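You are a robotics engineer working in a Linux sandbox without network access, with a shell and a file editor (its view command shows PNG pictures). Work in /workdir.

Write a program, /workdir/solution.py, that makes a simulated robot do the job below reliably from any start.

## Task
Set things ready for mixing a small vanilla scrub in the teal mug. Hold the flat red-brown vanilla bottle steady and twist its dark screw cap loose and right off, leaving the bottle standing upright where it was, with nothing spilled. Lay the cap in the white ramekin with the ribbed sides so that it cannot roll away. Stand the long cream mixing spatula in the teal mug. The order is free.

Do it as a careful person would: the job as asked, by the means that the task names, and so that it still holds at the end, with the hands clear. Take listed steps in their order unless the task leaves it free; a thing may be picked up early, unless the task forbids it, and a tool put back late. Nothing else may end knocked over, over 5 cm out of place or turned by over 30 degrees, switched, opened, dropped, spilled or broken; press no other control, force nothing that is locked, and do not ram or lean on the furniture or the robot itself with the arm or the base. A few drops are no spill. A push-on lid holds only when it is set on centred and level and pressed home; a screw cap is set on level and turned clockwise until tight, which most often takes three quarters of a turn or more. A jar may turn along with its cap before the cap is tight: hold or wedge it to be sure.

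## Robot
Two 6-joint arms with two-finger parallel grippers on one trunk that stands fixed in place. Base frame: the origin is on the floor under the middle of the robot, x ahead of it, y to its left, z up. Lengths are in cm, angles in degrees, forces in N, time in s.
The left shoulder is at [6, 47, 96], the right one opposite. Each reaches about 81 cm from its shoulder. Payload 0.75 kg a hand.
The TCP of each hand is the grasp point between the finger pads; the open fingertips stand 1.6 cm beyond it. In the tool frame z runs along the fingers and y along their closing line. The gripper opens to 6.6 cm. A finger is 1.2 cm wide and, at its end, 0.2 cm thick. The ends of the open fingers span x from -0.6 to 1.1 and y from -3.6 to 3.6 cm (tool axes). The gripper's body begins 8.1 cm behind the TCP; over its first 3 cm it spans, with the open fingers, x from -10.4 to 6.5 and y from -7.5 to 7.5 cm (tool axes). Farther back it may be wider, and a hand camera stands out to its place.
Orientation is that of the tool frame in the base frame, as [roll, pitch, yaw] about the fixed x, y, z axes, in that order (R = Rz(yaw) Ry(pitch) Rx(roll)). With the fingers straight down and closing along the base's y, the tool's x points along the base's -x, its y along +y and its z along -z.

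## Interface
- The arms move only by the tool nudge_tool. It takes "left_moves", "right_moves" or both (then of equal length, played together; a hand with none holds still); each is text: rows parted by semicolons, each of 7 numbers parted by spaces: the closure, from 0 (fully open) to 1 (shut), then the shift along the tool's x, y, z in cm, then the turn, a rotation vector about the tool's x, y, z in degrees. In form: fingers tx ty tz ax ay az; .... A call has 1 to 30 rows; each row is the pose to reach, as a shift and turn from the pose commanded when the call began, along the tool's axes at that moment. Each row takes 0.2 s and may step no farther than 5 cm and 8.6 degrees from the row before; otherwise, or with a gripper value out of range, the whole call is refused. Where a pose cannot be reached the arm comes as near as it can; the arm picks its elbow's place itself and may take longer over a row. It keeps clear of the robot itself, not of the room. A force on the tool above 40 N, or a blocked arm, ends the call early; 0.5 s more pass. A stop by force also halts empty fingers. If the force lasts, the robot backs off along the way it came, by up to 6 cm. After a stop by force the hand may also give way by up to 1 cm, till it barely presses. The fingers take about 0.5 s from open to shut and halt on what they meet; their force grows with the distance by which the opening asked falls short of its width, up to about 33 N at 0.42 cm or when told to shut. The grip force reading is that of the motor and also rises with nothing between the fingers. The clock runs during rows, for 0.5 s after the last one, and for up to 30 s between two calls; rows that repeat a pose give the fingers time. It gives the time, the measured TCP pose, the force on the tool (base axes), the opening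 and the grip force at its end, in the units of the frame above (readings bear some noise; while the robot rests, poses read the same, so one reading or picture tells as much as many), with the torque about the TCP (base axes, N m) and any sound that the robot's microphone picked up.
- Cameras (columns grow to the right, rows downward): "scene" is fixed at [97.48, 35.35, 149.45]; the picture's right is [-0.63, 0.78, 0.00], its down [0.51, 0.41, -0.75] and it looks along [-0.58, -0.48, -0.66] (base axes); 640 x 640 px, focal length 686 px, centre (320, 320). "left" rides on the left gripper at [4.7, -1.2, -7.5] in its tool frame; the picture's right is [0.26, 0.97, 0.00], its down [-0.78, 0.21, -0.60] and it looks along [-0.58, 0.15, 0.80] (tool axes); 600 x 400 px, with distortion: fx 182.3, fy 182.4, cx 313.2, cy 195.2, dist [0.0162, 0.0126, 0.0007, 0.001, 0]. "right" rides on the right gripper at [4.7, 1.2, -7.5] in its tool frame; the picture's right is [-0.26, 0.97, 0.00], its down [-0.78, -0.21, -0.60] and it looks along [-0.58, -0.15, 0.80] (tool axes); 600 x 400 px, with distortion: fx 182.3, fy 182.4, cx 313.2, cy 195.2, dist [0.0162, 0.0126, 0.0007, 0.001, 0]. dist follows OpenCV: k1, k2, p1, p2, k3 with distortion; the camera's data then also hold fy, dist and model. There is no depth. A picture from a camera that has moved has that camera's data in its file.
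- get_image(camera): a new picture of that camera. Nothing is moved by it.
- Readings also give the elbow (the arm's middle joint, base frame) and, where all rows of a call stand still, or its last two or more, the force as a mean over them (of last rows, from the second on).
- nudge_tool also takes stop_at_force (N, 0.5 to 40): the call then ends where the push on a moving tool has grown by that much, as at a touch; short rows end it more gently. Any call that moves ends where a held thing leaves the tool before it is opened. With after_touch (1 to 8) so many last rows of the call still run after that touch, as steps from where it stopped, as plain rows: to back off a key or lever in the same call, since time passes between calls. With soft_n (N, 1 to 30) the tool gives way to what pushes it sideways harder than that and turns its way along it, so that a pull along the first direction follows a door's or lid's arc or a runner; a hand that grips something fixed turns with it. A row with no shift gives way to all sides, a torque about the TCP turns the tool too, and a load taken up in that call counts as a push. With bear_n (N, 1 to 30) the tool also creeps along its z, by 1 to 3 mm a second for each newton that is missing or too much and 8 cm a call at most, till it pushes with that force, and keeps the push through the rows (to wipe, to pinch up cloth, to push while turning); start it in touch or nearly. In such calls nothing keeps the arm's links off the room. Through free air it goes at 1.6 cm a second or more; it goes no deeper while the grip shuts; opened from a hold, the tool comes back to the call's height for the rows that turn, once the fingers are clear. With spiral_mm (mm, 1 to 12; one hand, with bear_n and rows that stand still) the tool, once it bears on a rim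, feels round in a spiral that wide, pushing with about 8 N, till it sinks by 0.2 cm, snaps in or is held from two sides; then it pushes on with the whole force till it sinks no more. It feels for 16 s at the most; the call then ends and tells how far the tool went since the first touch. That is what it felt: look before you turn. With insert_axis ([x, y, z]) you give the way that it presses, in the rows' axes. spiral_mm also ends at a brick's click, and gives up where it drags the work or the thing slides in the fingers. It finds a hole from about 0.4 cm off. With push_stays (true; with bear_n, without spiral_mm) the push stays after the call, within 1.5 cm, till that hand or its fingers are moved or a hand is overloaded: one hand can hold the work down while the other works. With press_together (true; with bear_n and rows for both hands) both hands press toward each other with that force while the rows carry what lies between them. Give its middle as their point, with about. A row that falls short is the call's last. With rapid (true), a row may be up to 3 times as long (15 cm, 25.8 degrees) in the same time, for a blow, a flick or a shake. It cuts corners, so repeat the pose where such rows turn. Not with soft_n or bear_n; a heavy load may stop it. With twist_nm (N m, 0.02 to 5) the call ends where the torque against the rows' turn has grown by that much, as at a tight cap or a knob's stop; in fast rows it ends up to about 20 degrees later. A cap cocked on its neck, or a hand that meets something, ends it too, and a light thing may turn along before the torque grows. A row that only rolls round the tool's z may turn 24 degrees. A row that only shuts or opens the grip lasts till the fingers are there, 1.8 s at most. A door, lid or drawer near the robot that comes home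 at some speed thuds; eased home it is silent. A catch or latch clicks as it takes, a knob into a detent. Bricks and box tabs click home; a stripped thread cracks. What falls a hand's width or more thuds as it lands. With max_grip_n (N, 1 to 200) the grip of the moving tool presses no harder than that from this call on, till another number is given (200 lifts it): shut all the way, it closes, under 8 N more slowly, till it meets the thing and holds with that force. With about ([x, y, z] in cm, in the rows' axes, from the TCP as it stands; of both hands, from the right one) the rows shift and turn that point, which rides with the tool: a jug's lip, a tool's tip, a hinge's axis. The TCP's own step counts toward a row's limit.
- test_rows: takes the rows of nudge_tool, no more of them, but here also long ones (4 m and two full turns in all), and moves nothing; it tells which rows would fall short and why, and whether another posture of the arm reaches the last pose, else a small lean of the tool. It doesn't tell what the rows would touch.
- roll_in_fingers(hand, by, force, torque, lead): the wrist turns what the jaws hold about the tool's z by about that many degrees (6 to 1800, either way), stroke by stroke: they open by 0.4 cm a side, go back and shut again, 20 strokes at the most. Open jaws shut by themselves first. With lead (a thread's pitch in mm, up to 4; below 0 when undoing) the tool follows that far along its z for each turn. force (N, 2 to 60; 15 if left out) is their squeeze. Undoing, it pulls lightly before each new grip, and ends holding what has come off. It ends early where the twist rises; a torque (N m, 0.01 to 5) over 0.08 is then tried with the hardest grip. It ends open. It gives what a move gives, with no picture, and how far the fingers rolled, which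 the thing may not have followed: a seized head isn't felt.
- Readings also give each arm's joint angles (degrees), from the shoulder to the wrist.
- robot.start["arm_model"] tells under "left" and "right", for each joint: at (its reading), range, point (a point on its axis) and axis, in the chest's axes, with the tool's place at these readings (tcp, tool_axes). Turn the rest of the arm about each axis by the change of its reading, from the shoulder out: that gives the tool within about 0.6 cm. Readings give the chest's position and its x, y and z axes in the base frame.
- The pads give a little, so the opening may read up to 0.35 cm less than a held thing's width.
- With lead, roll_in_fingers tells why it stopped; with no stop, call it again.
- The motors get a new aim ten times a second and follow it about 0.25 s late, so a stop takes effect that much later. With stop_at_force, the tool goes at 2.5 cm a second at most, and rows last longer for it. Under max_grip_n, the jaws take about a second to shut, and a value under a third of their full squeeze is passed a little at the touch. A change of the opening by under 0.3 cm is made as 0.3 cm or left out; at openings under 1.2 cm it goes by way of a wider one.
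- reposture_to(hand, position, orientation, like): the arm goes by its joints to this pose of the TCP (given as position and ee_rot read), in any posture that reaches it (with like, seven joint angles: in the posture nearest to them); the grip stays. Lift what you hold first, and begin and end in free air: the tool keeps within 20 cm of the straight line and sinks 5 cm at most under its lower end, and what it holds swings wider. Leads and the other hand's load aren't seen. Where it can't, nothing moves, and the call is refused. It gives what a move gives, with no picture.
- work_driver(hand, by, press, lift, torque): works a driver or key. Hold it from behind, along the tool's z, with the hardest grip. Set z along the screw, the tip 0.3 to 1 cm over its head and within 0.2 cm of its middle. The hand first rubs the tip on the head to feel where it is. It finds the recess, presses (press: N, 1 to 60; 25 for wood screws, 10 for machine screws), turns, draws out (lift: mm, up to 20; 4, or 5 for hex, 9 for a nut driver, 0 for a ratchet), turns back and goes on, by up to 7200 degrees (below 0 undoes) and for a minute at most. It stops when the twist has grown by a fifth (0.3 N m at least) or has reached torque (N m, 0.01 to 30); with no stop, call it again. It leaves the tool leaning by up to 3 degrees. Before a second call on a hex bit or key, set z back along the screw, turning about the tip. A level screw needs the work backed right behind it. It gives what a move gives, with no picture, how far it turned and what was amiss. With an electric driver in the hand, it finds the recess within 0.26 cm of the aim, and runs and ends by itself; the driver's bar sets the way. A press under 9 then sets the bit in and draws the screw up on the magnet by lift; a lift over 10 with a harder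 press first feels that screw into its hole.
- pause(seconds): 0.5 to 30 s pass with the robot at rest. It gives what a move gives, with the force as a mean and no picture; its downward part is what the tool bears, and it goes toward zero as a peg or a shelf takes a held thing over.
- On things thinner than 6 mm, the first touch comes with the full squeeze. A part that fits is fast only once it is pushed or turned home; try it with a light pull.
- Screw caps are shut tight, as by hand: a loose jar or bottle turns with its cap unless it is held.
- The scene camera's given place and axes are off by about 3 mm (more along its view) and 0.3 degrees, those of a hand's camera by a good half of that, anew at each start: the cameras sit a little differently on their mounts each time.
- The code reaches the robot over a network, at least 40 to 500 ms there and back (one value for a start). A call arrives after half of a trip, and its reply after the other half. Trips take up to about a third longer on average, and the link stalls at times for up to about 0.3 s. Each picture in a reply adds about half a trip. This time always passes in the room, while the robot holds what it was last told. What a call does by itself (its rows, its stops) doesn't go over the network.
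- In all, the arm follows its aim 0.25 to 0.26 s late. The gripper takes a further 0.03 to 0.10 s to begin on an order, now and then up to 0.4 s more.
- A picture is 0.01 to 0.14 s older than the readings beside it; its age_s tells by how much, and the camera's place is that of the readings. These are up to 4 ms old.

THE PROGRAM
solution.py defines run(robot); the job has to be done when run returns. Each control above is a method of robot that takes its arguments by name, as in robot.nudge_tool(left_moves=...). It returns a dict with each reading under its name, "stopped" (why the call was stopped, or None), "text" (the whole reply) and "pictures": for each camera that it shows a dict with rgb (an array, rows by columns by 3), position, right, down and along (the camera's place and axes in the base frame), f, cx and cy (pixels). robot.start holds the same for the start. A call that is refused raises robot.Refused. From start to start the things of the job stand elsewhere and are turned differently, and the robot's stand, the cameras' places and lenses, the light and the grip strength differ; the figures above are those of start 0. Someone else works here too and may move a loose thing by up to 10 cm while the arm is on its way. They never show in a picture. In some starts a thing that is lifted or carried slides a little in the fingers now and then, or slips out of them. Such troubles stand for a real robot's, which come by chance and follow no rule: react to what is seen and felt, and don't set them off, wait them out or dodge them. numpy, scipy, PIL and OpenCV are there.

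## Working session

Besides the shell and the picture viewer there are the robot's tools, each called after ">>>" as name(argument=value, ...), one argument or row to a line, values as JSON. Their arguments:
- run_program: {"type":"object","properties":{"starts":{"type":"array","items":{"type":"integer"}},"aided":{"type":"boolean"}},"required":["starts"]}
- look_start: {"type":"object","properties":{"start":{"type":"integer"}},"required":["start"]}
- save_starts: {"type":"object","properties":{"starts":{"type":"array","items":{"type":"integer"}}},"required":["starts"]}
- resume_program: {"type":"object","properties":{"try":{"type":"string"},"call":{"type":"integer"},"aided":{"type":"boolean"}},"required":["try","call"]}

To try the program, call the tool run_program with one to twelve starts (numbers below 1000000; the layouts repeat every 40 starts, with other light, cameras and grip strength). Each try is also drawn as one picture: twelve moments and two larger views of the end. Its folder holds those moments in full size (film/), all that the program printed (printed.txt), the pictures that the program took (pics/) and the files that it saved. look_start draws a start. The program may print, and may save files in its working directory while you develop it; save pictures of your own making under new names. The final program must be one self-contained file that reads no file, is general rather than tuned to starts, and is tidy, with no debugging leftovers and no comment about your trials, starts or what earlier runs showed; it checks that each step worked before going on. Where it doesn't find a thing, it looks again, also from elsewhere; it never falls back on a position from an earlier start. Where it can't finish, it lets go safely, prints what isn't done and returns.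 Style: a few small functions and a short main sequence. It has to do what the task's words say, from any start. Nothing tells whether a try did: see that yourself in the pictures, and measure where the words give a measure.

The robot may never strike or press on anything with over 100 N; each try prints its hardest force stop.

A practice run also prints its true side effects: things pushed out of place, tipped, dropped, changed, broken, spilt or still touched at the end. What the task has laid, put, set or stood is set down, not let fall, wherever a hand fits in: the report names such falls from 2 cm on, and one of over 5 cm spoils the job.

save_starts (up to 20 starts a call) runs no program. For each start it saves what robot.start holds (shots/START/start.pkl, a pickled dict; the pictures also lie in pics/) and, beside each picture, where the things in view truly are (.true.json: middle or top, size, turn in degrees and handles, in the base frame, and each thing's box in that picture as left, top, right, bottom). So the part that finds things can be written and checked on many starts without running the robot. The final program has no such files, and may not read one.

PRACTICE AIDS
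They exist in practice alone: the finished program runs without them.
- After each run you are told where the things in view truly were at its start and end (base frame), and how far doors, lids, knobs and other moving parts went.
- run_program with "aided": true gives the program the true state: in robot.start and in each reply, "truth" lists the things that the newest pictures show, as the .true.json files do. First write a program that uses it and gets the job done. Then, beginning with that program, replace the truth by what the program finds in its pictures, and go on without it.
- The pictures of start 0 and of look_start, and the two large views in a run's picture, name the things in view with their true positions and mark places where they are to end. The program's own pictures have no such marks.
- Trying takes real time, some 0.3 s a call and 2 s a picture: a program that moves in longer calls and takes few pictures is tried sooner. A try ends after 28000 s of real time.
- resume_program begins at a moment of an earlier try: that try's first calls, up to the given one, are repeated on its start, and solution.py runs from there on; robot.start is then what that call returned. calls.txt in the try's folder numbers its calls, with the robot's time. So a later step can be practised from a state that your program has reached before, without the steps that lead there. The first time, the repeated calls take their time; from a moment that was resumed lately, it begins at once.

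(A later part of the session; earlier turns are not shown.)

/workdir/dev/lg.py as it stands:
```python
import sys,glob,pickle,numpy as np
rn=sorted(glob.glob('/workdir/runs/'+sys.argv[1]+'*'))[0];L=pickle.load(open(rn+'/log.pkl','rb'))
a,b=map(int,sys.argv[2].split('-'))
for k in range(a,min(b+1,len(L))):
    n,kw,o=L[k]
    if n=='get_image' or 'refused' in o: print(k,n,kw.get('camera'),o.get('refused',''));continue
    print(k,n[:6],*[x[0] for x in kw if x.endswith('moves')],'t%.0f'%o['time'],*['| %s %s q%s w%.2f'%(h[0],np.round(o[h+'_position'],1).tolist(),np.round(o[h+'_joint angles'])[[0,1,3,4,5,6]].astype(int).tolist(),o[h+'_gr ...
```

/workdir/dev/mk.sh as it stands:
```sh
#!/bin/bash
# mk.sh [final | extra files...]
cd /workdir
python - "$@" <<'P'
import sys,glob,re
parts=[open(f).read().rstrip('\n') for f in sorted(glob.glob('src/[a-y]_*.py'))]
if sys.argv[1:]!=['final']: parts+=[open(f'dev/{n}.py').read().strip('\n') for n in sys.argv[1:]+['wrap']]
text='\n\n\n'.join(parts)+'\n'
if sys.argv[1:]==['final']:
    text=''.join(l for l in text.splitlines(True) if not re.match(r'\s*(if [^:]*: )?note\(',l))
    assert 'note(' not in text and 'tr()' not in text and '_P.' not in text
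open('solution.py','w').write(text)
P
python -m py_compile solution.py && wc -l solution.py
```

View /workdir/dev/z.png

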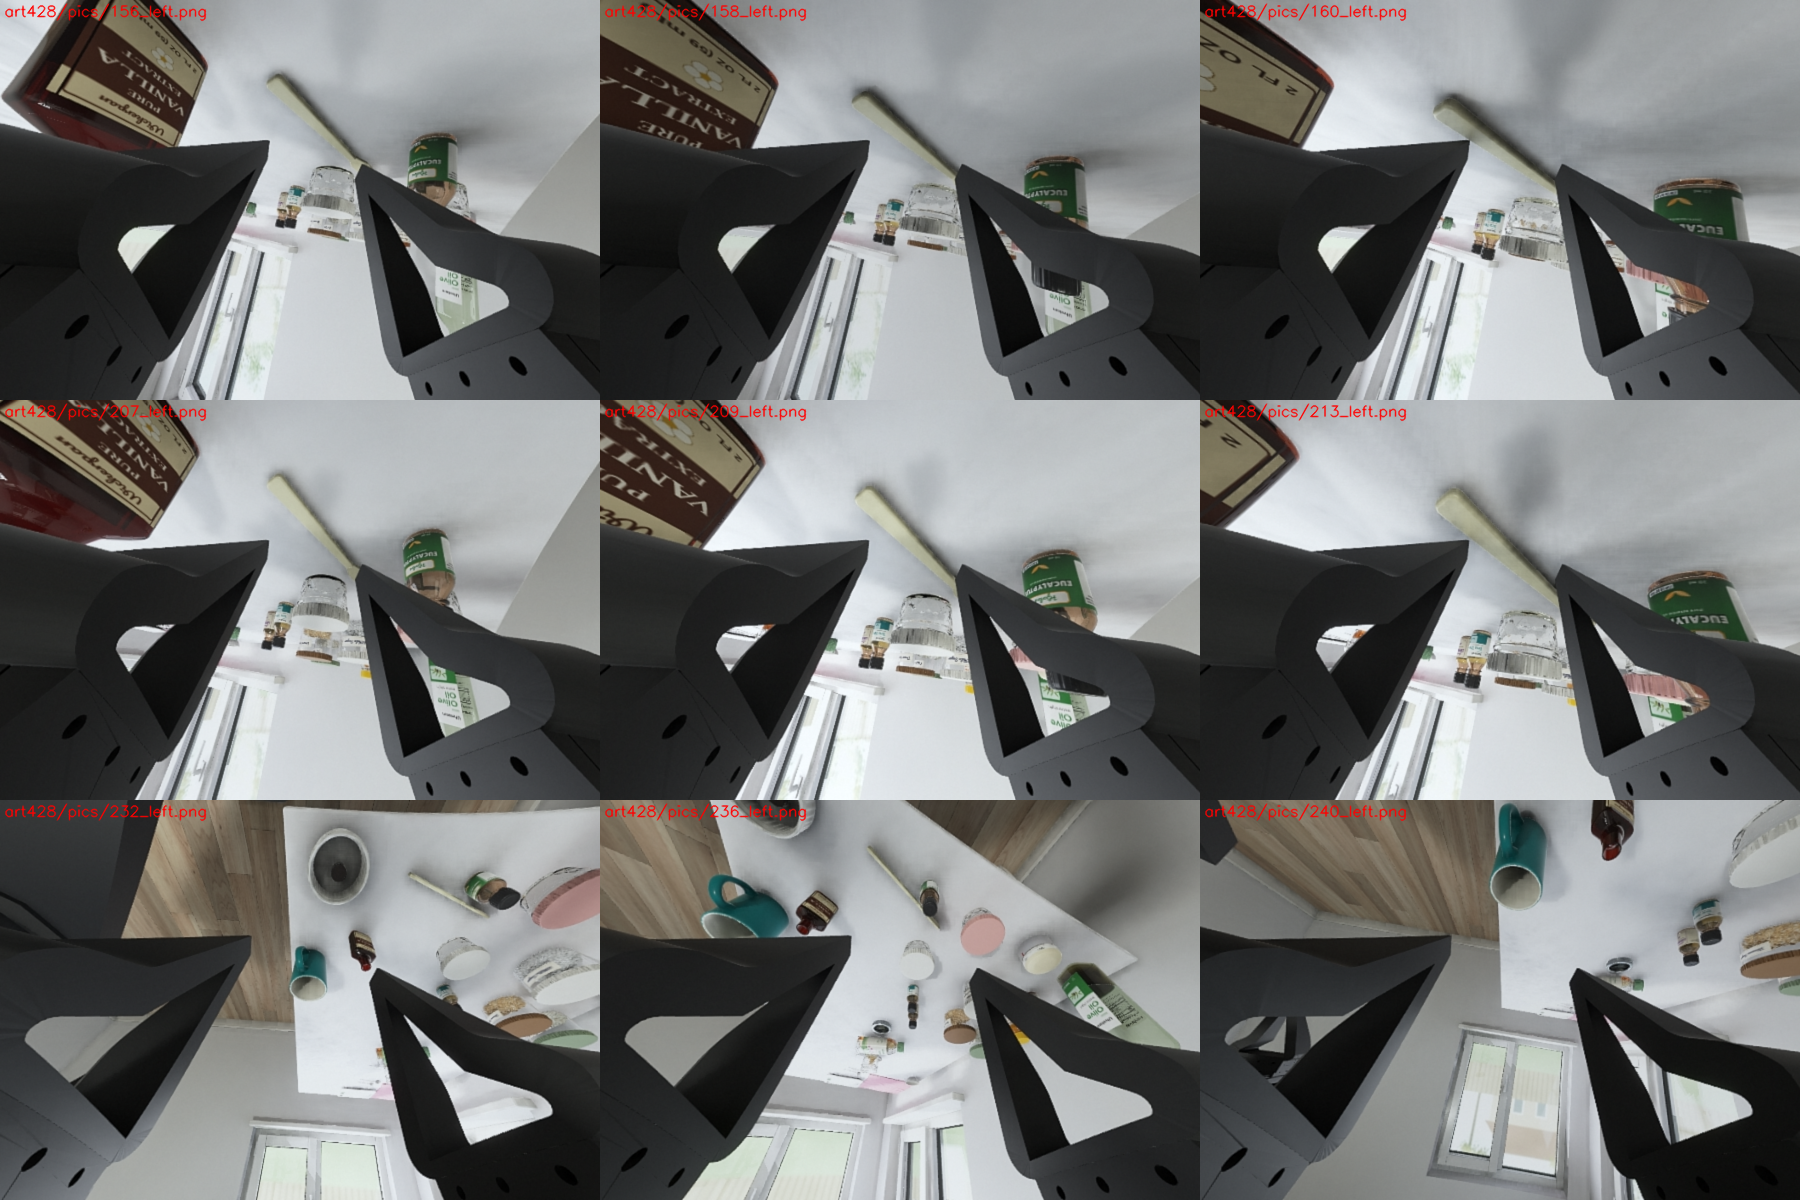

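View /workdir/dev/z2.png

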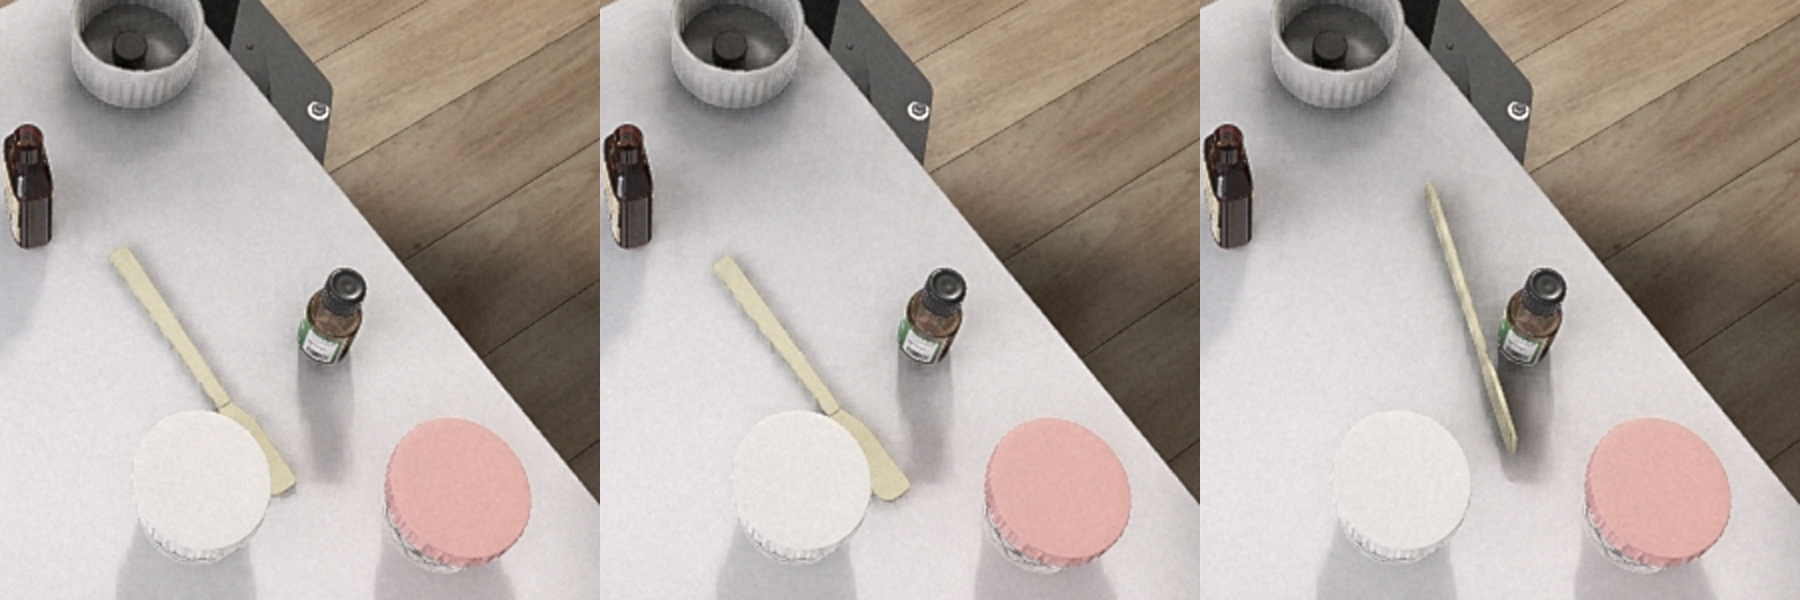

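```bash
cd /workdir && cp -r src src_bak43 && bash dev/mk.sh && cat dev/wrap.py && cat dev/snap.py && cat dev/resnap.py && cat dev/lib.py && cat dev/ed.py && cat dev/replay.py
```

```text
1849 solution.py


import sys, pickle as _pickle, traceback as _tb, time as _time
_run = run
class _Dog(BaseException): pass
class _Proxy:
    def __init__(s, robot):
        s._r = robot; s.start = robot.start; s.Refused = robot.Refused; s.log = [('start', {}, robot.start)]
    def __getattr__(s, name):
        f = getattr(s._r, name)
        def g(**k):
            _flush()
            try: o = f(**k)
            except s.Refused as e:
                s.log.append((name, k, {'refused': str(e)})); note('REFUSED', name, e); raise
            s.log.append((name, k, o))
            if o.get('stopped'): note('STOPPED', name, o['stopped'])
            return o
        return g
_P = None
def note(*a):
    with open('notes.txt', 'a') as f: print('[%d]' % (len(_P.log) - 1), *a, file=f)
def run(robot):
    global _P
    np.set_printoptions(precision=2, suppress=True, linewidth=200)
    _P = _Proxy(robot); t = _time.process_time()
    import signal
    def _dog(*a): raise _Dog()
    signal.signal(signal.SIGPROF, _dog); signal.setitimer(signal.ITIMER_PROF, 420, 5)
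    signal.signal(signal.SIGALRM, _dog); signal.setitimer(signal.ITIMER_REAL, 1800, 5)
    try: _run(_P)
    except (Exception, _Dog): note(_tb.format_exc()); print(_tb.format_exc()[-500:])
    finally:
        signal.setitimer(signal.ITIMER_PROF, 0); signal.setitimer(signal.ITIMER_REAL, 0)
        _flush()
        note('cpu %.0f' % (_time.process_time() - t))
        _pickle.dump(_P.log, open('log.pkl', 'wb')); _pickle.dump(_snaps, open('snaps.pkl', 'wb'))
def _overlay(v, things, tag):
    im = v.rgb[..., ::-1].astype(np.uint8).copy()
    cs, _ = cv2.findContours(v.hidden, cv2.RETR_LIST, cv2.CHAIN_APPROX_SIMPLE); cv2.drawContours(im, cs, -1, (255, 100, 0), 1)
    for t in things:
        try:
            for u in v.project(t.pose.place(outline(v, t, 90)[0])): cv2.circle(im, tuple(int(x) for x in np.rint(u)), 0, (0, 0, 255), -1)
        except Exception: pass
    cv2.imwrite('ov_%03d_%s.jpg' % (tag, v.name), im, [cv2.IMWRITE_JPEG_QUALITY, 95])
_picture = Bench.picture
_pending = []
def _flush():
    for b, v, tag in _pending: _overlay(v, list(b.things.values()) + b.clutter, tag)
    _pending.clear()
def _pic(s, camera):
    v = _picture(s, camera); _snap(s); _pending.append((s, v, len(_P.log) - 1)); return v
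Bench.picture = _pic
def tr():
    for n, k, o in _P.log[::-1]:
        if 'truth' in o:
            T = {t['name']: t for t in o['truth']}
            return ' '.join('%s %s %s' % (n[8:11], T[n].get('centre'), T[n].get('yaw')) for n in ('vanilla extract bottle', 'vanilla cap', 'mixing spatula') if n in T)
    return ''
_snaps = {}
def _snap(b):
    T = lambda t: t and (t.shape, t.pose.p.copy(), t.pose.R.copy())
    f = sys._getframe(2); tg = f.f_locals.get('target')
    _snaps[len(_P.log) - 1] = dict(
        who=f.f_code.co_name, target=next((n for n, t in b.things.items() if t is tg), None), things={n: T(t) for n, t in b.things.items()},
        stowed=list(b.stowed), clutter=[T(t) for t in b.clutter], handle=T(b.handle), depth=b.depth, shapes=dict(b.shapes), tried=set(b.tried),
        arms={s: dict(error=a.error, doubt=a.doubt, q=a.q, opening=a.opening, closure=a.closure, command=a.command, load=next((n for n, t in b.things.items() if t is a.load), None),
                      grasp=a.grasp and (a.grasp.pose.p, a.grasp.pose.R, a.grasp.width, a.grasp.opening)) for s, a in b.arms.items()})
from lib import *
import lib,functools
@functools.lru_cache(2)
def run_data(r):
    rn=glob.glob('/workdir/runs/'+r.replace('_','_start',1) if 'start' not in r else '/workdir/runs/'+r)[0]
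    return pickle.load(open(rn+'/log.pkl','rb')),pickle.load(open(rn+'/snaps.pkl','rb'))
def runs(*pre): return [p.split('/')[-1] for x in pre for p in sorted(glob.glob('/workdir/runs/'+x+'*'))]
def bench_at(r,k):
    L,S=run_data(r);k0=max(j for j in S if j<=k);s=S[k0];b=Bench(R0(L[0][2]));T=lambda t:t and Thing(t[0],Pose(t[1],t[2]))
    b.things={n:T(t) for n,t in s['things'].items()};b.stowed=set(s['stowed']);b.clutter=[T(t) for t in s['clutter']]
    b.handle,b.depth,b.shapes,b.tried=T(s['handle']),s['depth'],dict(s['shapes']),set(s['tried'])
    for h,a in b.arms.items():
        d=s['arms'][h];a.error,a.doubt,a.q,a.opening,a.closure,a.command=(d[n] for n in('error','doubt','q','opening','closure','command'))
        a.load=b.things.get(d['load']);a.grasp=d['grasp'] and Grasp(Pose(*d['grasp'][:2]),*d['grasp'][2:],0)
    class R:
        j=k0
        def get_image(s,camera):
            while not(L[s.j][0]=='get_image' and L[s.j][1]['camera']==camera): s.j+=1
            return L[s.j][2]
    b.robot=R();return b,s
def truth_at(r,k):
    L,S=run_data(r)
    return {t['name']:t for t in next(o['truth'] for n,_,o in L[k::-1] if 'truth' in o)}
import sys,glob,pickle,os,shutil,importlib
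sys.path.insert(0,'/workdir')
for rn in sorted(glob.glob('/workdir/runs/'+sys.argv[1]+'*')):
    L=pickle.load(open(rn+'/log.pkl','rb'))
    class R:
        class Refused(Exception): pass
        start=L[0][2];k=0
        def __getattr__(s,name):
            def f(**kw):
                s.k+=1;n,_,o=L[s.k];assert n==name,(s.k,n,name)
                if 'refused' in o: raise R.Refused(o['refused'])
                return o
            return f
    shutil.rmtree('/tmp/rs',ignore_errors=True);os.makedirs('/tmp/rs');os.chdir('/tmp/rs')
    import solution;importlib.reload(solution);solution.run(R());shutil.copy('snaps.pkl',rn);print(rn,len(solution._P.log),len(L))
import glob,sys,pickle,json,time
for f in sorted(glob.glob('/workdir/src/[a-y]_*.py')): exec(compile(open(f).read(),f,'exec'))
sys.path.insert(0,'/workdir/dev')
from truth import truth,start
from mont import mont
np.set_printoptions(precision=2,suppress=True,linewidth=200)
def q6(o,h): return np.delete(o[h+'_joint angles'],2)
def true_things(T):
    if isinstance(T,list): T={t['name']:t for t in T}
    D={}
    for k,n,sh in [('bottle','vanilla extract bottle','capped bottle'),('mug','mug','mug'),('ramekin','ramekin','ramekin'),('spatula','mixing spatula','spatula')]:
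        if n not in T: continue
        t=T[n];c=np.array(t['centre'][:2])
        if k=='mug': c=c-1.87*rz(t['yaw'])[:2,0]
        D[k]=Thing(sh,on_table(*c,t['yaw']))
    return D
def read_pose(o,h): return Pose(np.array(o[h+'_position']),Rotation.from_euler('xyz',o[h+'_ee_rot'],degrees=True).as_matrix())
def mkview(o,name):
    v=View(name,o['pictures'][name])
    for h in SIDE:
        if h==name: v.hide_fingers(read_pose(o,h),o[h+'_grip_width'])
        else: v.hide_balls(arm_balls(h,*forward(h,q6(o,h)),o[h+'_grip_width']))
    return v
def draw(v,things,scale=1,mask=True):
    im=cv2.resize(v.rgb[...,::-1].astype(np.uint8),None,fx=scale,fy=scale,interpolation=cv2.INTER_CUBIC)
    if mask:
        cs,_=cv2.findContours(cv2.resize(v.hidden,None,fx=scale,fy=scale),cv2.RETR_LIST,cv2.CHAIN_APPROX_SIMPLE);cv2.drawContours(im,cs,-1,(255,100,0),1)
    for t in things:
        P,N=outline(v,t,90)
        for u in v.project(t.pose.place(P)): cv2.circle(im,tuple(int(x) for x in np.rint((u+.5)*scale-.5)),0 if scale<2 else 1,(0,0,255),-1)
    return im
def note(*a): print(*a,flush=True)
def true_clutter(i):
    T=truth(i);e=T['eucalyptus oil bottle'];a=e['yaw']+70;o=np.array([*e['centre'][:2],0])
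    tf=lambda x,y:(o+rz(a)@[x-51.5,y-12.5,0])[:2]
    C=[Thing(s,on_table(*tf(x,y))) for s,x,y in[('vial',51.5,12.5),('jar',55.5,0),('jar',63,11.5),('vial',60,-11.5),('vial',63.5,-18.5),('jar',75.5,-2.6)]]
    L=(GRID-o)@rz(a)+[51.5,12.5,0]
    return C,np.minimum(L[...,0]-20.5,20-L[...,1]).clip(0)
class R0:
    def __init__(s,st): s.start=st
def true_bench(i):
    b=Bench(R0(start(i)));b.things=true_things(truth(i));b.clutter,b.depth=true_clutter(i);m=b.things['mug'].pose
    b.handle=Thing('handle',Pose(m.p+5.7*m.R[:,0],m.R))
    for a in b.arms.values(): a.q=REST.copy()
    return b
SHAPES['capped']=SHAPES['capped bottle']
def sub(f,a,b,new):
    f='/workdir/src/'+f;s=open(f).read();i=s.index(a);j=s.index(b,i) if b else len(s)
    open(f,'w').write(s[:i]+new+s[j:])
def rep(f,a,b):
    f='/workdir/src/'+f;s=open(f).read();assert a in s,(f,a);open(f,'w').write(s.replace(a,b))
"""Replay a recorded run's calls through stubs: gives a Bench-like state at image calls (arm errors from the notes)."""
from lib import *
import re
def load(rn):
    rn=sorted(glob.glob('/workdir/runs/'+rn+'*'))[0]
    return pickle.load(open(rn+'/log.pkl','rb')),open(rn+'/notes.txt').read().splitlines()
def state(L,N,k):
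    b=Bench(R0(L[0][2]))
    for line in N:
        m=re.match(r'\[(\d+)\] look (\w+) \S+ \S+ \S+ \[(.*?)\]',line)
        if m and int(m[1])<=k: b.arms[m[2]].error=np.array(m[3].split(),float)
    o=next(o for n,kw,o in L[k::-1] if 'left_joint angles' in o)
    for a in b.arms.values(): a.read(o)
    return b
def view(b,L,k):
    class R:
        def get_image(s,camera): return L[k][2]
    b.robot=R();return b.picture(L[k][1]['camera'])
```

>>> run_program(
  starts=[428,429],
  aided=true,
)

```text
start 428: the program ran to its end; ended at 355 s after 216 calls; force stops 0; side effects: none; picture: runs/044_start428/film.png
truly, at the start (base frame, cm): vanilla extract bottle middle [51.8, -2.3, 81.1], turned -153.0 degrees; vanilla cap middle [51.8, -2.3, 85.8], turned -153.0 degrees; table ramekin top [38.4, 1.8, 76.8], turned 76.0 degrees; mixing spatula middle [59.2, 9.7, 76.2], turned 45.0 degrees; mug middle [48.2, -14.0, 80.7], turned 153.0 degrees; ramekin middle [38.4, 1.8, 78.3], turned 76.0 degrees; lid middle [55.9, 17.0, 83.4], turned -25.0 degrees; eucalyptus oil bottle middle [55.9, 17.0, 80.0], turned -25.0 degrees; gift jar lid middle [67.5, 11.0, 81.1], turned -45.0 degrees; gift jar lid middle [64.7, 24.4, 81.1], turned -5.0 degrees; small gift jar middle [67.5, 11.0, 78.8], turned -45.0 degrees; small gift jar middle [64.7, 24.4, 78.8], turned -5.0 degrees
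truly, at the end (base frame, cm): vanilla extract bottle middle [52.1, -2.4, 81.1], turned -153.0 degrees; vanilla cap middle [39.3, 1.5, 77.5], turned 129.0 degrees; table ramekin top [38.4, 1.8, 76.8], turned 77.0 degrees; mixing spatula middle [48.0, -14.1, 83.8], turned -14.0 degrees; mug middle [48.2, -14.0, 80.7], turned 153.0 degrees; lid middle [55.9, 17.0, 83.4], turned -25.0 degrees; eucalyptus oil bottle middle [55.9, 17.0, 80.0], turned -25.0 degrees; gift jar lid middle [64.7, 24.4, 81.1], turned -5.0 degrees; ramekin middle [38.4, 1.8, 78.3], turned 77.0 degrees; small gift jar middle [64.7, 24.4, 78.8], turned -5.0 degrees
truly, parts that move: dial turns from 0 (shut) to 355 (open) degrees: 0 at the start, 0 to 0 on the way, 0 at the end
Done: the cap is in the ramekin.
Trouble: the left hand missed the spatula
Done: the spatula is in the mug.

start 429: the program ran to its end; ended at 662 s after 326 calls; force stops 0; side effects: none; picture: runs/044_start429/film.png
truly, at the start (base frame, cm): vanilla extract bottle middle [48.4, -6.4, 81.1], turned 131.0 degrees; vanilla cap middle [48.4, -6.4, 85.8], turned 131.0 degrees; table ramekin top [40.2, -0.6, 76.8], turned 93.0 degrees; mixing spatula middle [60.1, 3.8, 76.2], turned -71.0 degrees; mug middle [75.1, -21.0, 80.7], turned -74.0 degrees; ramekin middle [40.2, -0.6, 78.3], turned 93.0 degrees; lid middle [55.9, 17.0, 83.4], turned -25.0 degrees; eucalyptus oil bottle middle [55.9, 17.0, 80.0], turned -25.0 degrees
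truly, at the end (base frame, cm): vanilla extract bottle middle [48.5, -6.0, 81.1], turned 130.0 degrees; vanilla cap middle [41.0, -0.7, 77.5], turned 140.0 degrees; table ramekin top [40.7, -0.8, 76.8], turned 96.0 degrees; mixing spatula middle [73.0, -20.5, 83.8], turned 41.0 degrees; mug middle [75.1, -21.0, 80.7], turned -74.0 degrees; lid middle [55.9, 17.0, 83.4], turned -25.0 degrees; eucalyptus oil bottle middle [55.9, 17.0, 80.0], turned -25.0 degrees; gift jar lid middle [64.7, 24.4, 81.1], turned -5.0 degrees; ramekin middle [40.7, -0.8, 78.3], turned 96.0 degrees; small gift jar middle [64.7, 24.4, 78.8], turned -5.0 degrees
truly, parts that move: dial turns from 0 (shut) to 355 (open) degrees: 0 at the start, 0 to 0 on the way, 0 at the end
Done: the cap is in the ramekin.
Trouble: the bottle is no longer where it was
Done: the spatula is in the mug.
```

```bash
cd /workdir && awk -F'[][]' '$2>=150' runs/044_start428/notes.txt | cut -c1-220; cd dev; python lg.py 044_start428 152-215 left | grep -v get_image | cut -c1-200
```

```text
[150] look left [ 0.14  0.35  0.01 -0.96 -1.07 -0.2   0.3  -0.47  0.16 -0.12 -0.04  0.14] None
[152] swing left [-0.04 -0.15  0.23  0.01  0.24  0.1 ]
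[153] look left [ 0.11  0.37 -0.1  -1.03 -1.09 -0.21  0.25 -0.42  0.05  0.12 -0.05  0.12] None
[155] swing left [ 0.04 -0.17  0.4  -0.07 -0.32  0.33]
[156] look left [ 0.08  0.4  -0.19 -1.05 -1.15 -0.18  0.19 -0.53  0.1   0.01  0.07  0.03] None
[159] swing left [-0.3 -1.   0.   0.1  0.  -0.5]
[161] swing right [ 0.11 -0.07  0.22 -0.02 -0.01  0.27]
[162] look right [-0.65 -0.19  0.18  2.38 -1.38 -2.86  0.24 -0.22  0.08 -0.15 -0.11  0.21] None
[164] swing right [ 0.07  0.25 -0.32  0.03  0.27 -0.11]
[165] look right [-0.66 -0.18  0.14  2.39 -1.4  -2.86  0.25 -0.25  0.11 -0.19 -0.09  0.28] None
[167] swing right [-0.    0.05 -0.    0.11  0.26  0.19]
[168] look right [-0.62 -0.15  0.12  2.38 -1.4  -2.85  0.33 -0.28  0.14 -0.15  0.04  0.24] None
[171] swing right [-0.2 -1.2  0.  -0.1  0.  -0.3]
[171] doubtful []
[171] plan_stowing 85.4 spatula ('left', np.float64(-4.0), np.float64(30.0), (np.float64(-50.0), np.float64(5.0)), None)
[174] swing left [ 0.31  0.05 -0.14 -0.27 -0.29  0.39]
[175] check mug 1.00 1.05 [ 0.03 -0.    0.  ]
[175] check bottle 1.00 0.98 [0.03 0.04 0.  ]
[175] check ramekin 0.39 1.04 [-0.1  -0.06  0.  ]
[175] check spatula 0.83 1.04 [-0.01 -0.1   0.  ]
[176] look left [ 0.04  0.45 -0.19 -1.01 -1.12 -0.2   0.18 -0.44  0.11 -0.02  0.01  0.02] [59.64 10.67 76.  ]
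[176] missing? left spatula 52 1.00
[178] look left [ 0.03  0.44 -0.18 -1.01 -1.11 -0.19  0.15 -0.41  0.16 -0.02 -0.06  0.03] [59.67 10.66 76.  ]
[178] missing? left spatula 48 1.00
[180] look left [ 0.02  0.44 -0.18 -1.03 -1.1  -0.2   0.15 -0.37  0.21  0.04 -0.1   0.01] [59.68 10.71 76.  ]
[180] missing? left spatula 44 0.98
[181] touch 0.6 -0.0258088356547006 [-15.3, 13.5, 9.2]
[183] touch 0.6 -0.3840963927063399 [3.4, -4.8, 6.4]
[184] touch 1 -0.4052313939643568 [-10.6, 8.6, 12.0]
[184] at [-2.83  3.71 -0.05 -0.47 -0.38 25.08]
[185] took spatula 1.24 [-2.7   3.82 -0.02 -0.29 -0.54 25.19] ext [52.1, -2.4, 81.1] -153.0 cap [39.3, 1.5, 77.5] 129.0 pat [58.1, 14.0, 76.3] 25.0
[189] hanging [-12.    1.5] 0.09 [1581. 3158.   50.] [1994. 2889.  146.]
[189] put_in 4.1 inf None
[192] swing left [ 0.03  0.74 -0.75  0.04 -0.27 -0.01]
[195] hanging [0. 0.] 0.00 [1585. 2613.  281.] [1585. 2613.  281.]
[196] check mug 0.83 1.20 [ 0.03 -0.    0.  ]
[196] check bottle 1.00 0.98 [0.03 0.1  0.  ]
[196] check ramekin 1.00 1.02 [-0.02 -0.08  0.  ]
[197] look left [ 0.07  0.49 -0.29 -1.09 -1.2  -0.05  0.07 -0.31  0.17 -0.08  0.27 -0.15] None
[200] check mug 0.86 1.16 [ 0.01 -0.03  0.  ]
[200] check bottle 1.00 0.98 [0.04 0.1  0.  ]
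[200] check ramekin 1.00 1.03 [-0.02 -0.09  0.  ]
[201] look left [ 0.06  0.49 -0.29 -1.09 -1.19 -0.02  0.08 -0.33  0.17 -0.17  0.3  -0.23] None
[204] check mug 0.80 1.12 [ 0.01 -0.04  0.  ]
[204] check bottle 1.00 0.97 [0.04 0.1  0.  ]
[204] check ramekin 1.00 0.99 [-0.02 -0.07  0.  ]
[205] look left [ 0.03  0.43 -0.17 -1.08 -1.29  0.04  0.16 -0.52  0.06 -0.18  0.21 -0.62] None
[206] stow [-0.1  -0.05  0.15  0.24 -0.39 -0.25] ext [52.1, -2.4, 81.1] -153.0 cap [39.3, 1.5, 77.5] 129.0 pat [47.9, -14.2, 84.7] -22.0
[208] let_go [ 3.65  5.97  4.24  3.27 10.01]
[211] look left [ 0.07  0.39 -0.07 -1.03 -1.31  0.02  0.21 -0.47  0.06  0.05 -0.03 -0.47] None
[214] swing left [ 0.1 -1.2 -0.3 -0.1  0.3  0.2]
[215] spatula_in left 0.39945823
[215] spatula_in scene 0.86336285
[216] check mug 1.00 1.07 [-0.01  0.01  0.  ]
[216] check bottle 1.00 0.98 [0.06 0.05 0.  ]
[216] check ramekin 1.00 1.00 [-0.04 -0.06  0.  ]
[216] cpu 26
152 repost t261 | l [48.9, 17.4, 106.1] q[34, 24, 57, 1, 85, 0] w6.59 
154 nudge_ l t263 | l [44.2, -0.2, 106.1] q[51, 32, 48, 1, 70, 0] w6.59 
155 repost t264 | l [44.2, -0.2, 106.2] q[51, 32, 48, 1, 70, 0] w6.59 
158 nudge_ l t269 | l [32.9, 30.3, 107.2] q[32, -9, 98, 0, 90, 0] w6.59 
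159 repost t270 | l [32.8, 30.4, 107.1] q[32, -9, 98, 0, 90, 0] w6.59 
160 nudge_ r t273 | l [32.8, 30.4, 107.1] q[32, -9, 98, 0, 90, 0] w6.59 
161 repost t274 | l [32.8, 30.4, 107.1] q[32, -9, 98, 0, 90, 0] w6.59 
163 nudge_ r t276 | l [32.7, 30.4, 107.1] q[32, -9, 98, 0, 90, 0] w6.59 
164 repost t277 | l [32.7, 30.4, 107.1] q[32, -9, 98, 0, 90, 0] w6.59 
166 nudge_ r t280 | l [32.7, 30.4, 107.1] q[32, -9, 98, 0, 90, 0] w6.59 
167 repost t281 | l [32.7, 30.4, 107.1] q[32, -9, 98, 0, 90, 0] w6.59 
170 nudge_ r t284 | l [32.7, 30.5, 107.1] q[32, -9, 98, 0, 90, 0] w6.59 
171 repost t285 | l [32.7, 30.5, 107.1] q[32, -9, 98, 0, 90, 0] w6.59 
172 nudge_ l t289 | l [32.7, 30.5, 107.2] q[32, -9, 98, 0, 90, 0] w4.89 
173 nudge_ l t295 | l [52.1, 8.4, 84.0] q[46, 44, 69, -28, 48, 61] w4.89 
174 repost t296 | l [52.1, 8.4, 84.0] q[46, 44, 69, -28, 48, 61] w4.89 
177 nudge_ l t298 | l [53.8, 8.5, 80.7] q[45, 50, 65, -27, 47, 60] w4.89 
179 nudge_ l t300 | l [55.6, 8.4, 78.2] q[44, 55, 59, -27, 47, 58] w4.89 
181 nudge_ l t302 | l [55.9, 8.1, 77.7] q[44, 57, 58, -27, 46, 59] w4.91 
182 nudge_ l t308 | l [52.9, 12.2, 77.8] q[46, 54, 64, -33, 57, 87] w4.89 
183 nudge_ l t309 | l [52.9, 12.1, 77.8] q[46, 54, 64, -33, 56, 87] w4.91 
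184 nudge_ l t310 | l [52.9, 12.1, 77.8] q[46, 54, 64, -34, 56, 87] w4.97 
185 nudge_ l t312 | l [53.1, 12.2, 77.7] q[46, 54, 64, -34, 56, 87] w1.24 
186 nudge_ l t315 | l [52.8, 12.1, 89.7] q[46, 44, 59, -29, 69, 78] w1.24 
190 nudge_ l t322 | l [44.9, -11.3, 108.0] q[69, 46, 52, -94, 50, -75] w1.24 
191 nudge_ l t324 | l [45.2, -12.4, 99.1] q[69, 54, 51, -94, 50, -76] w1.24 
192 repost t324 | l [45.2, -12.4, 98.9] q[69, 54, 51, -94, 50, -75] w1.24 
198 nudge_ l t327 | l [45.3, -12.1, 97.9] q[69, 54, 52, -96, 50, -73] w1.24 
199 nudge_ l t328 | l [45.4, -12.0, 98.1] q[69, 54, 52, -95, 51, -74] w1.24 
202 nudge_ l t331 | l [45.5, -12.1, 90.6] q[69, 62, 52, -101, 51, -64] w1.24 
203 nudge_ l t332 | l [45.4, -12.1, 91.0] q[69, 62, 52, -102, 52, -63] w1.24 
206 nudge_ l t335 | l [45.2, -12.0, 89.2] q[69, 64, 52, -103, 53, -62] w1.24 
207 nudge_ l t336 | l [45.2, -12.0, 89.2] q[69, 64, 52, -103, 53, -62] w1.24 
208 nudge_ l t337 | l [45.2, -12.0, 89.2] q[69, 64, 52, -103, 53, -62] w2.83 
209 nudge_ l t339 | l [38.8, -9.7, 90.2] q[75, 53, 71, -105, 60, -53] w2.83 
210 nudge_ l t340 | l [38.7, -9.6, 90.3] q[75, 53, 71, -105, 60, -53] w6.59 
212 nudge_ l t347 | l [44.4, 13.1, 119.9] q[62, 10, 79, -73, 69, -37] w6.59 
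213 nudge_ l t353 | l [32.7, 30.3, 107.4] q[32, -9, 98, 0, 90, 0] w6.59 
214 repost t354 | l [32.7, 30.3, 107.4] q[32, -9, 98, 0, 90, 0] w6.59 
```

```bash
cd /workdir && awk -F'[][]' '$2>=140' runs/044_start429/notes.txt | cut -c1-200
```

```text
[141] look right [-1.47 -0.06 -0.34  4.63  1.84 -2.49 -0.75 -0.16  0.03 -0.85 -0.4  -0.06] None
[143] swing right [ 0.  -1.3  0.1  0.1  0.  -0.2]
[144] cap_in right 0.10496181
[147] swing right [-0.04 -0.14 -0.28 -0.27 -0.23  0.29]
[148] check mug 1.00 0.98 [-0.01 -0.03  0.  ]
[148] check bottle 1.00 1.18 [ 0.24 -0.55  0.  ]
[148] check ramekin 0.60 0.99 [ 0.17 -0.05  0.  ]
[148] check spatula 1.00 1.09 [ 0.03 -0.03  0.  ]
[149] look right [-1.44 -0.08 -0.26  4.86  1.83 -2.39 -0.51 -0.24 -0.14 -0.69 -0.53  0.01] [52.42 -7.22 76.  ]
[149] missing? right bottle 57 0.92
[151] look right [-1.43 -0.06 -0.29  4.88  1.82 -2.41 -0.47 -0.27 -0.22 -0.57 -0.34  0.03] [52.41 -7.23 76.  ]
[151] missing? right bottle 58 0.92
[156] look right [-1.44 -0.05 -0.3   4.89  1.8  -2.4  -0.47 -0.27 -0.27 -0.37 -0.52  0.12] [52.37 -7.22 76.  ]
[156] missing? right bottle 56 0.93
[156] at [ 0.05  0.09 -0.01  0.52 -0.25  0.21]
[157] took bottle 4.56 [-0.    0.1   0.01  0.76 -0.39  0.39] ext [53.4, -7.4, 81.1] 100.0 cap [41.0, -0.7, 77.5] 140.0 pat [60.1, 3.8, 76.2] -71.0
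[162] set [ 0.09  0.12  0.03  0.13 -0.21 -0.07] 4.56 ext [48.9, -6.8, 81.1] 132.0 cap [41.0, -0.7, 77.5] 140.0 pat [60.1, 3.8, 76.2] -71.0
[165] let_go [3.14 5.48 5.44 6.52 8.57]
[168] swing right [ 0.  -1.4  0.6  0.1  0.  -0.1]
[168] plan_stowing inf spatula None
[168] plan_stowing 113.9 spatula ('left', np.float64(-5.0), np.float64(20.0), (np.float64(18.0), np.float64(3.0)), array([-4., -3., 89.]))
[168] plan_stowing 239.8 spatula ('left', np.float64(-4.0), np.float64(20.0), (np.float64(35.0), np.float64(0.0)), array([ -4.,  -7., -30.]))
[168] plan_stowing 308.7 spatula ('left', np.float64(-5.0), np.float64(20.0), (np.float64(18.0), np.float64(3.0)), array([-12.,  -3., -30.]))
[168] plan_stowing 147.6 spatula ('left', np.float64(-5.0), np.float64(20.0), (np.float64(18.0), np.float64(3.0)), array([ -4.,   5., 118.]))
[168] plan_stowing inf spatula None
[168] plan_stowing 113.9 spatula ('left', np.float64(-5.0), np.float64(20.0), (np.float64(18.0), np.float64(3.0)), array([-4., -3., 89.]))
[168] plan_stowing 127.2 spatula ('left', np.float64(-5.0), np.float64(20.0), (np.float64(18.0), np.float64(3.0)), array([-4., -7., 59.]))
[168] plan_stowing 228.5 spatula ('left', np.float64(-2.0), np.float64(30.0), (np.float64(18.0), np.float64(0.0)), array([ -4.,  -3., -30.]))
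[168] plan_making_way 133.93929414171055 202.83470883011637 [-3.95 -4.62  0.    0.    0.    0.  ]
[171] swing right [-0.03 -0.01  0.11  0.18 -0.17  0.33]
[172] check mug 1.00 0.99 [-0.02 -0.01  0.  ]
[172] check bottle 1.00 1.05 [ 0.5  -0.52  0.  ]
[172] check ramekin 0.73 1.01 [ 0.18 -0.06  0.  ]
[172] check spatula 1.00 1.10 [ 0.07 -0.04  0.  ]
[173] look right [-1.42 -0.02 -0.31  4.73  1.9  -2.36 -0.47 -0.26 -0.12 -0.39 -0.48  0.02] [47.96 -6.51 76.  ]
[173] missing? right bottle 55 0.88
[175] look right [-1.43 -0.02 -0.29  4.72  1.92 -2.4  -0.39 -0.31 -0.09 -0.41 -0.24 -0.04] [48.   -6.56 76.  ]
[175] missing? right bottle 57 0.86
[178] look right [-1.43 -0.03 -0.29  4.71  1.92 -2.41 -0.42 -0.31 -0.08 -0.32 -0.12  0.09] [47.98 -6.53 76.  ]
[178] missing? right bottle 56 0.82
[179] at [ 0.01 -0.08 -0.03 -0.03  0.22 -0.06]
[180] took bottle 1.76 [-0.04  0.03  0.02  0.05  0.16  0.04] ext [49.0, -6.8, 81.1] 132.0 cap [41.0, -0.7, 77.5] 140.0 pat [60.1, 3.8, 76.2] -71.0
[186] set [ 0.08  0.06  0.04  0.2  -0.14  0.01] 1.74 ext [45.0, -11.2, 81.1] 129.0 cap [41.0, -0.7, 77.5] 140.0 pat [60.1, 3.8, 76.2] -71.0
[189] let_go [1.77 2.54 3.06 5.31 7.04]
[192] swing right [ 0.1 -1.1  0.  -0.2  0.  -0.1]
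[192] plan_stowing 111.8 spatula ('left', np.float64(-5.0), np.float64(20.0), (np.float64(18.0), np.float64(3.0)), array([-4., -3., 89.]))
[196] swing left [ 0.03 -0.19  0.07  0.24 -0.33  0.17]
[197] check mug 1.00 0.90 [-0.03  0.05  0.  ]
[197] check bottle 1.00 0.69 [ 0.31 -0.34  0.  ]
[197] check ramekin 1.00 0.94 [ 0.14 -0.08  0.  ]
[197] check spatula 1.00 1.10 [ 0.1  -0.17  0.  ]
[198] look left [-0.36 -0.32  0.82  1.98 -1.36  2.36 -0.69  0.37  0.11  0.14  0.65  0.44] [59.2   3.92 76.  ]
[198] missing? left spatula 56 0.99
[200] look left [-0.37 -0.31  0.81  2.01 -1.35  2.36 -0.7   0.38  0.06  0.12  0.65  0.41] [59.22  3.92 76.  ]
[200] missing? left spatula 45 0.96
[204] look left [-0.37 -0.31  0.8   2.   -1.34  2.36 -0.71  0.39  0.07  0.11  0.65  0.42] [59.24  3.88 76.  ]
[204] missing? left spatula 46 0.99
[205] touch 0.6 -0.18517655174579772 [-17.4, 12.5, 8.8]
[207] touch 0.6 -0.2412121313110589 [-6.9, 7.4, 8.2]
[207] at [-2.71 -1.43 -0.14 -0.33 -0.36 -3.15]
[208] took spatula 1.18 [-3.04 -1.81 -0.18 -0.53 -0.19 -3.28] ext [45.0, -11.2, 81.1] 129.0 cap [41.0, -0.7, 77.5] 140.0 pat [58.2, 2.2, 76.3] -55.0
[212] hanging [0. 0.] 0.00 [ 822. 5355.   34.] [ 822. 5355.   34.]
[212] put_in inf 65.4 [56.    1.   76.28]
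[215] swing left [ 0.17 -0.04  0.3  -0.33 -0.26 -0.08]
[218] set [ 0.08 -0.12 -0.08 -0.22 -0.19 -0.22] 1.15 ext [45.0, -11.2, 81.1] 129.0 cap [41.0, -0.7, 77.5] 140.0 pat [57.4, 1.2, 76.6] 5.0
[221] let_go [0.81 1.72 2.35 3.79 5.37]
[224] swing left [ 0.1 -1.4 -0.1 -0.1  0.3  0.1]
[224] plan_stowing 22.6 spatula ('right', np.float64(-6.0), np.float64(30.0), None, None)
[228] swing right [ 0.01 -0.06 -0.19  0.09 -0.27  0.36]
[229] check mug 1.00 0.91 [-0.03  0.05  0.  ]
[229] check bottle 1.00 0.70 [ 0.25 -0.28  0.  ]
[229] check ramekin 0.50 0.86 [ 0.14 -0.17  0.  ]
[229] check spatula 1.00 1.10 [0.8 0.  0. ]
[230] look right [-1.51 -0.01 -0.21  4.75  2.01 -2.41 -0.22 -0.35 -0.2  -0.5   0.06  0.65] [56.5   1.21 76.  ]
[230] missing? right spatula 66 0.96
[232] look right [-1.51 -0.03 -0.2   4.74  2.   -2.42 -0.18 -0.33 -0.21 -0.49 -0.05  0.61] [56.62  1.18 76.  ]
[232] missing? right spatula 64 0.95
[235] look right [-1.51 -0.01 -0.22  4.74  2.01 -2.42 -0.24 -0.35 -0.19 -0.48 -0.    0.66] [56.75  1.21 76.  ]
[235] missing? right spatula 64 0.90
[236] touch 0.6 -0.16297218047068895 [-18.0, -24.6, 6.8]
[236] at [ 0.06  0.31 -0.16  0.3  -0.1   0.33]
[237] took spatula 1.24 [ 0.24  0.33 -0.1   0.5  -0.42  0.46] ext [45.0, -11.2, 81.1] 129.0 cap [41.0, -0.7, 77.5] 140.0 pat [57.6, 1.3, 76.3] 3.0
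[241] hanging [0. 0.] 0.00 [ 988.  -42. 2459.] [ 988.  -42. 2459.]
[241] put_in 0.2 inf None
[244] swing right [ 0.05  0.09 -0.25  0.04 -0.06 -0.18]
[247] hanging [0. 0.] 0.00 [1610.  -41. 2645.] [1610.  -41. 2645.]
[248] check mug 0.86 1.02 [-0.04  0.06  0.  ]
[248] check bottle 0.34 1.14 [ 0.34 -0.14  0.  ]
[248] check ramekin 1.00 0.99 [ 0.18 -0.21  0.  ]
[249] look right [-1.47  0.08 -0.37  4.92  2.23 -2.48 -0.06 -0.43 -0.13 -0.69 -0.47  0.61] None
[251] check mug 0.87 0.99 [-0.    0.04  0.  ]
[251] check bottle 0.31 1.15 [ 0.34 -0.14  0.  ]
[251] check ramekin 1.00 1.00 [ 0.18 -0.21  0.  ]
[252] look right [-1.45  0.09 -0.39  4.94  2.25 -2.45 -0.02 -0.44 -0.1  -0.62 -0.5   0.64] None
[254] check mug 0.80 1.01 [-0.02  0.06  0.  ]
[254] check bottle 0.41 0.27 [0.86 0.15 0.  ]
[254] TROUBLE the bottle is no longer where it was
[260] swing right [ 0.1 -1.5  0.1 -0.1  0.  -0.1]
[261] find mug 1 0.9260914998412486 [ 74.29 -19.58  76.  ]
[261] find bottle 1 0.6943864272105392 [57.1  15.92 76.  ]
[261] find ramekin 1 0.9210781262178311 [39.96 -0.86 76.  ]
[263] swing left [-0.08 -0.09  0.38 -0.04 -0.36 -0.07]
[264] find bottle 1 0.6987060107957972 [57.09 15.92 76.  ]
[265] look left [-0.28 -0.43  0.89  1.97 -1.33  2.45 -0.74  0.58  0.03  0.11  0.25  0.63] None
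[267] swing left [ 0.16 -0.05  0.35 -0.24 -0.3   0.14]
[268] find bottle 1 0.693872441583866 [57.1  15.92 76.  ]
[269] look left [-0.3  -0.45  0.89  1.98 -1.32  2.48 -0.8   0.59  0.06  0.02  0.21  0.74] None
[271] swing left [ 0.   -0.2   0.01  0.26  0.12 -0.13]
[272] find bottle 1 0.6992204343187742 [57.1  15.92 76.  ]
[273] look left [-0.28 -0.43  0.85  1.98 -1.32  2.48 -0.82  0.6   0.1   0.1   0.21  0.7 ] None
[276] swing left [ 0.  -0.7 -0.1 -0.1  0.1 -0.2]
[276] doubtful []
[276] find bottle 5 0.8464997050871103 [ 44.4  -11.28  76.  ]
[279] hanging [0. 0.] 0.00 [1325.    0. 2107.] [1325.    0. 2107.]
[279] put_in 0.2 inf None
[282] swing right [ 0.14  0.04  0.22  0.59 -0.18 -0.44]
[285] hanging [-6.  0.] 0.15 [1377.    5. 2418.] [1529.   22. 2734.]
[286] check mug 0.86 1.04 [0.04 0.01 0.  ]
[286] check ramekin 1.00 1.00 [-0.05  0.07  0.  ]
[286] check bottle 1.00 0.69 [-0. -0.  0.]
[287] look right [-1.45  0.14 -0.47  4.82  2.14 -2.35 -0.05 -0.52 -0.14 -0.84 -0.36  0.67] None
[289] check mug 0.84 1.05 [ 0.03 -0.01  0.  ]
[289] check ramekin 1.00 1.00 [-0.05  0.07  0.  ]
[289] check bottle 1.00 0.69 [-0. -0.  0.]
[290] look right [-1.44  0.16 -0.49  4.82  2.12 -2.31 -0.04 -0.55 -0.13 -0.91 -0.23  0.66] None
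[292] check mug 0.79 1.00 [-0.01 -0.01  0.  ]
[292] check ramekin 1.00 1.01 [-0.06  0.06  0.  ]
[292] check bottle 1.00 0.69 [ 0.01 -0.    0.  ]
[293] look right [-1.43  0.18 -0.51  4.82  2.11 -2.29 -0.04 -0.54 -0.08 -0.95 -0.08  0.66] None
[294] stow [-0.03  0.13  0.09  0.23 -0.35  0.04] ext [45.0, -11.2, 81.1] 129.0 cap [41.0, -0.7, 77.5] 140.0 pat [73.1, -20.8, 85.3] 41.0
[296] let_go [2.71 4.2  3.92 3.23 9.33]
[299] look right [-1.42  0.19 -0.51  4.86  2.07 -2.24  0.   -0.6  -0.09 -0.93  0.19  0.54] None
[302] swing right [-0.1 -1.1 -0.2 -0.2  0.  -0.1]
[303] spatula_in right 0.4886354
[303] spatula_in scene 0.81231743
[306] swing right [-0.04 -0.2   0.11 -0.04 -0.51 -0.34]
[307] check mug 1.00 0.95 [0.02 0.   0.  ]
[307] check ramekin 1.00 0.98 [-0.06  0.05  0.  ]
[307] check bottle 0.59 1.08 [-0.02  0.01  0.  ]
[308] look right [-1.41  0.19 -0.53  4.65  2.03 -2.4   0.11 -0.73 -0.08 -0.27  0.47  0.3 ] [ 44.37 -11.38  76.  ]
[308] missing? right bottle 58 0.95
[310] look right [-1.39  0.19 -0.54  4.55  2.03 -2.5   0.11 -0.87 -0.1   0.18  0.47  0.29] [ 44.4  -11.52  76.  ]
[310] missing? right bottle 59 0.86
[312] look right [-1.38  0.19 -0.54  4.54  2.03 -2.5   0.13 -0.91 -0.14  0.24  0.5   0.18] [ 44.45 -11.62  76.  ]
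[312] missing? right bottle 60 0.81
[313] at [-0.1  -0.02 -0.09  0.   -0.08  0.01]
[314] took bottle 2.48 [-0.01 -0.07 -0.13  0.03 -0.11  0.  ] ext [44.9, -11.4, 81.1] 130.0 cap [41.0, -0.7, 77.5] 140.0 pat [73.0, -20.5, 83.8] 41.0
[319] set [ 0.09  0.15 -0.15  0.3  -0.32 -0.  ] 2.48 ext [48.5, -6.1, 81.1] 130.0 cap [41.0, -0.7, 77.5] 140.0 pat [73.0, -20.5, 83.8] 41.0
[322] let_go [2.27 3.22 3.84 4.99 5.86]
[325] swing right [ 0.1 -1.4  0.1 -0.1 -0.4  0.1]
[326] check mug 1.00 0.91 [ 0.02 -0.02  0.  ]
[326] check ramekin 0.80 1.01 [-0.03 -0.06  0.  ]
[326] check bottle 1.00 0.98 [0.   0.28 0.  ]
[326] cpu 87
```

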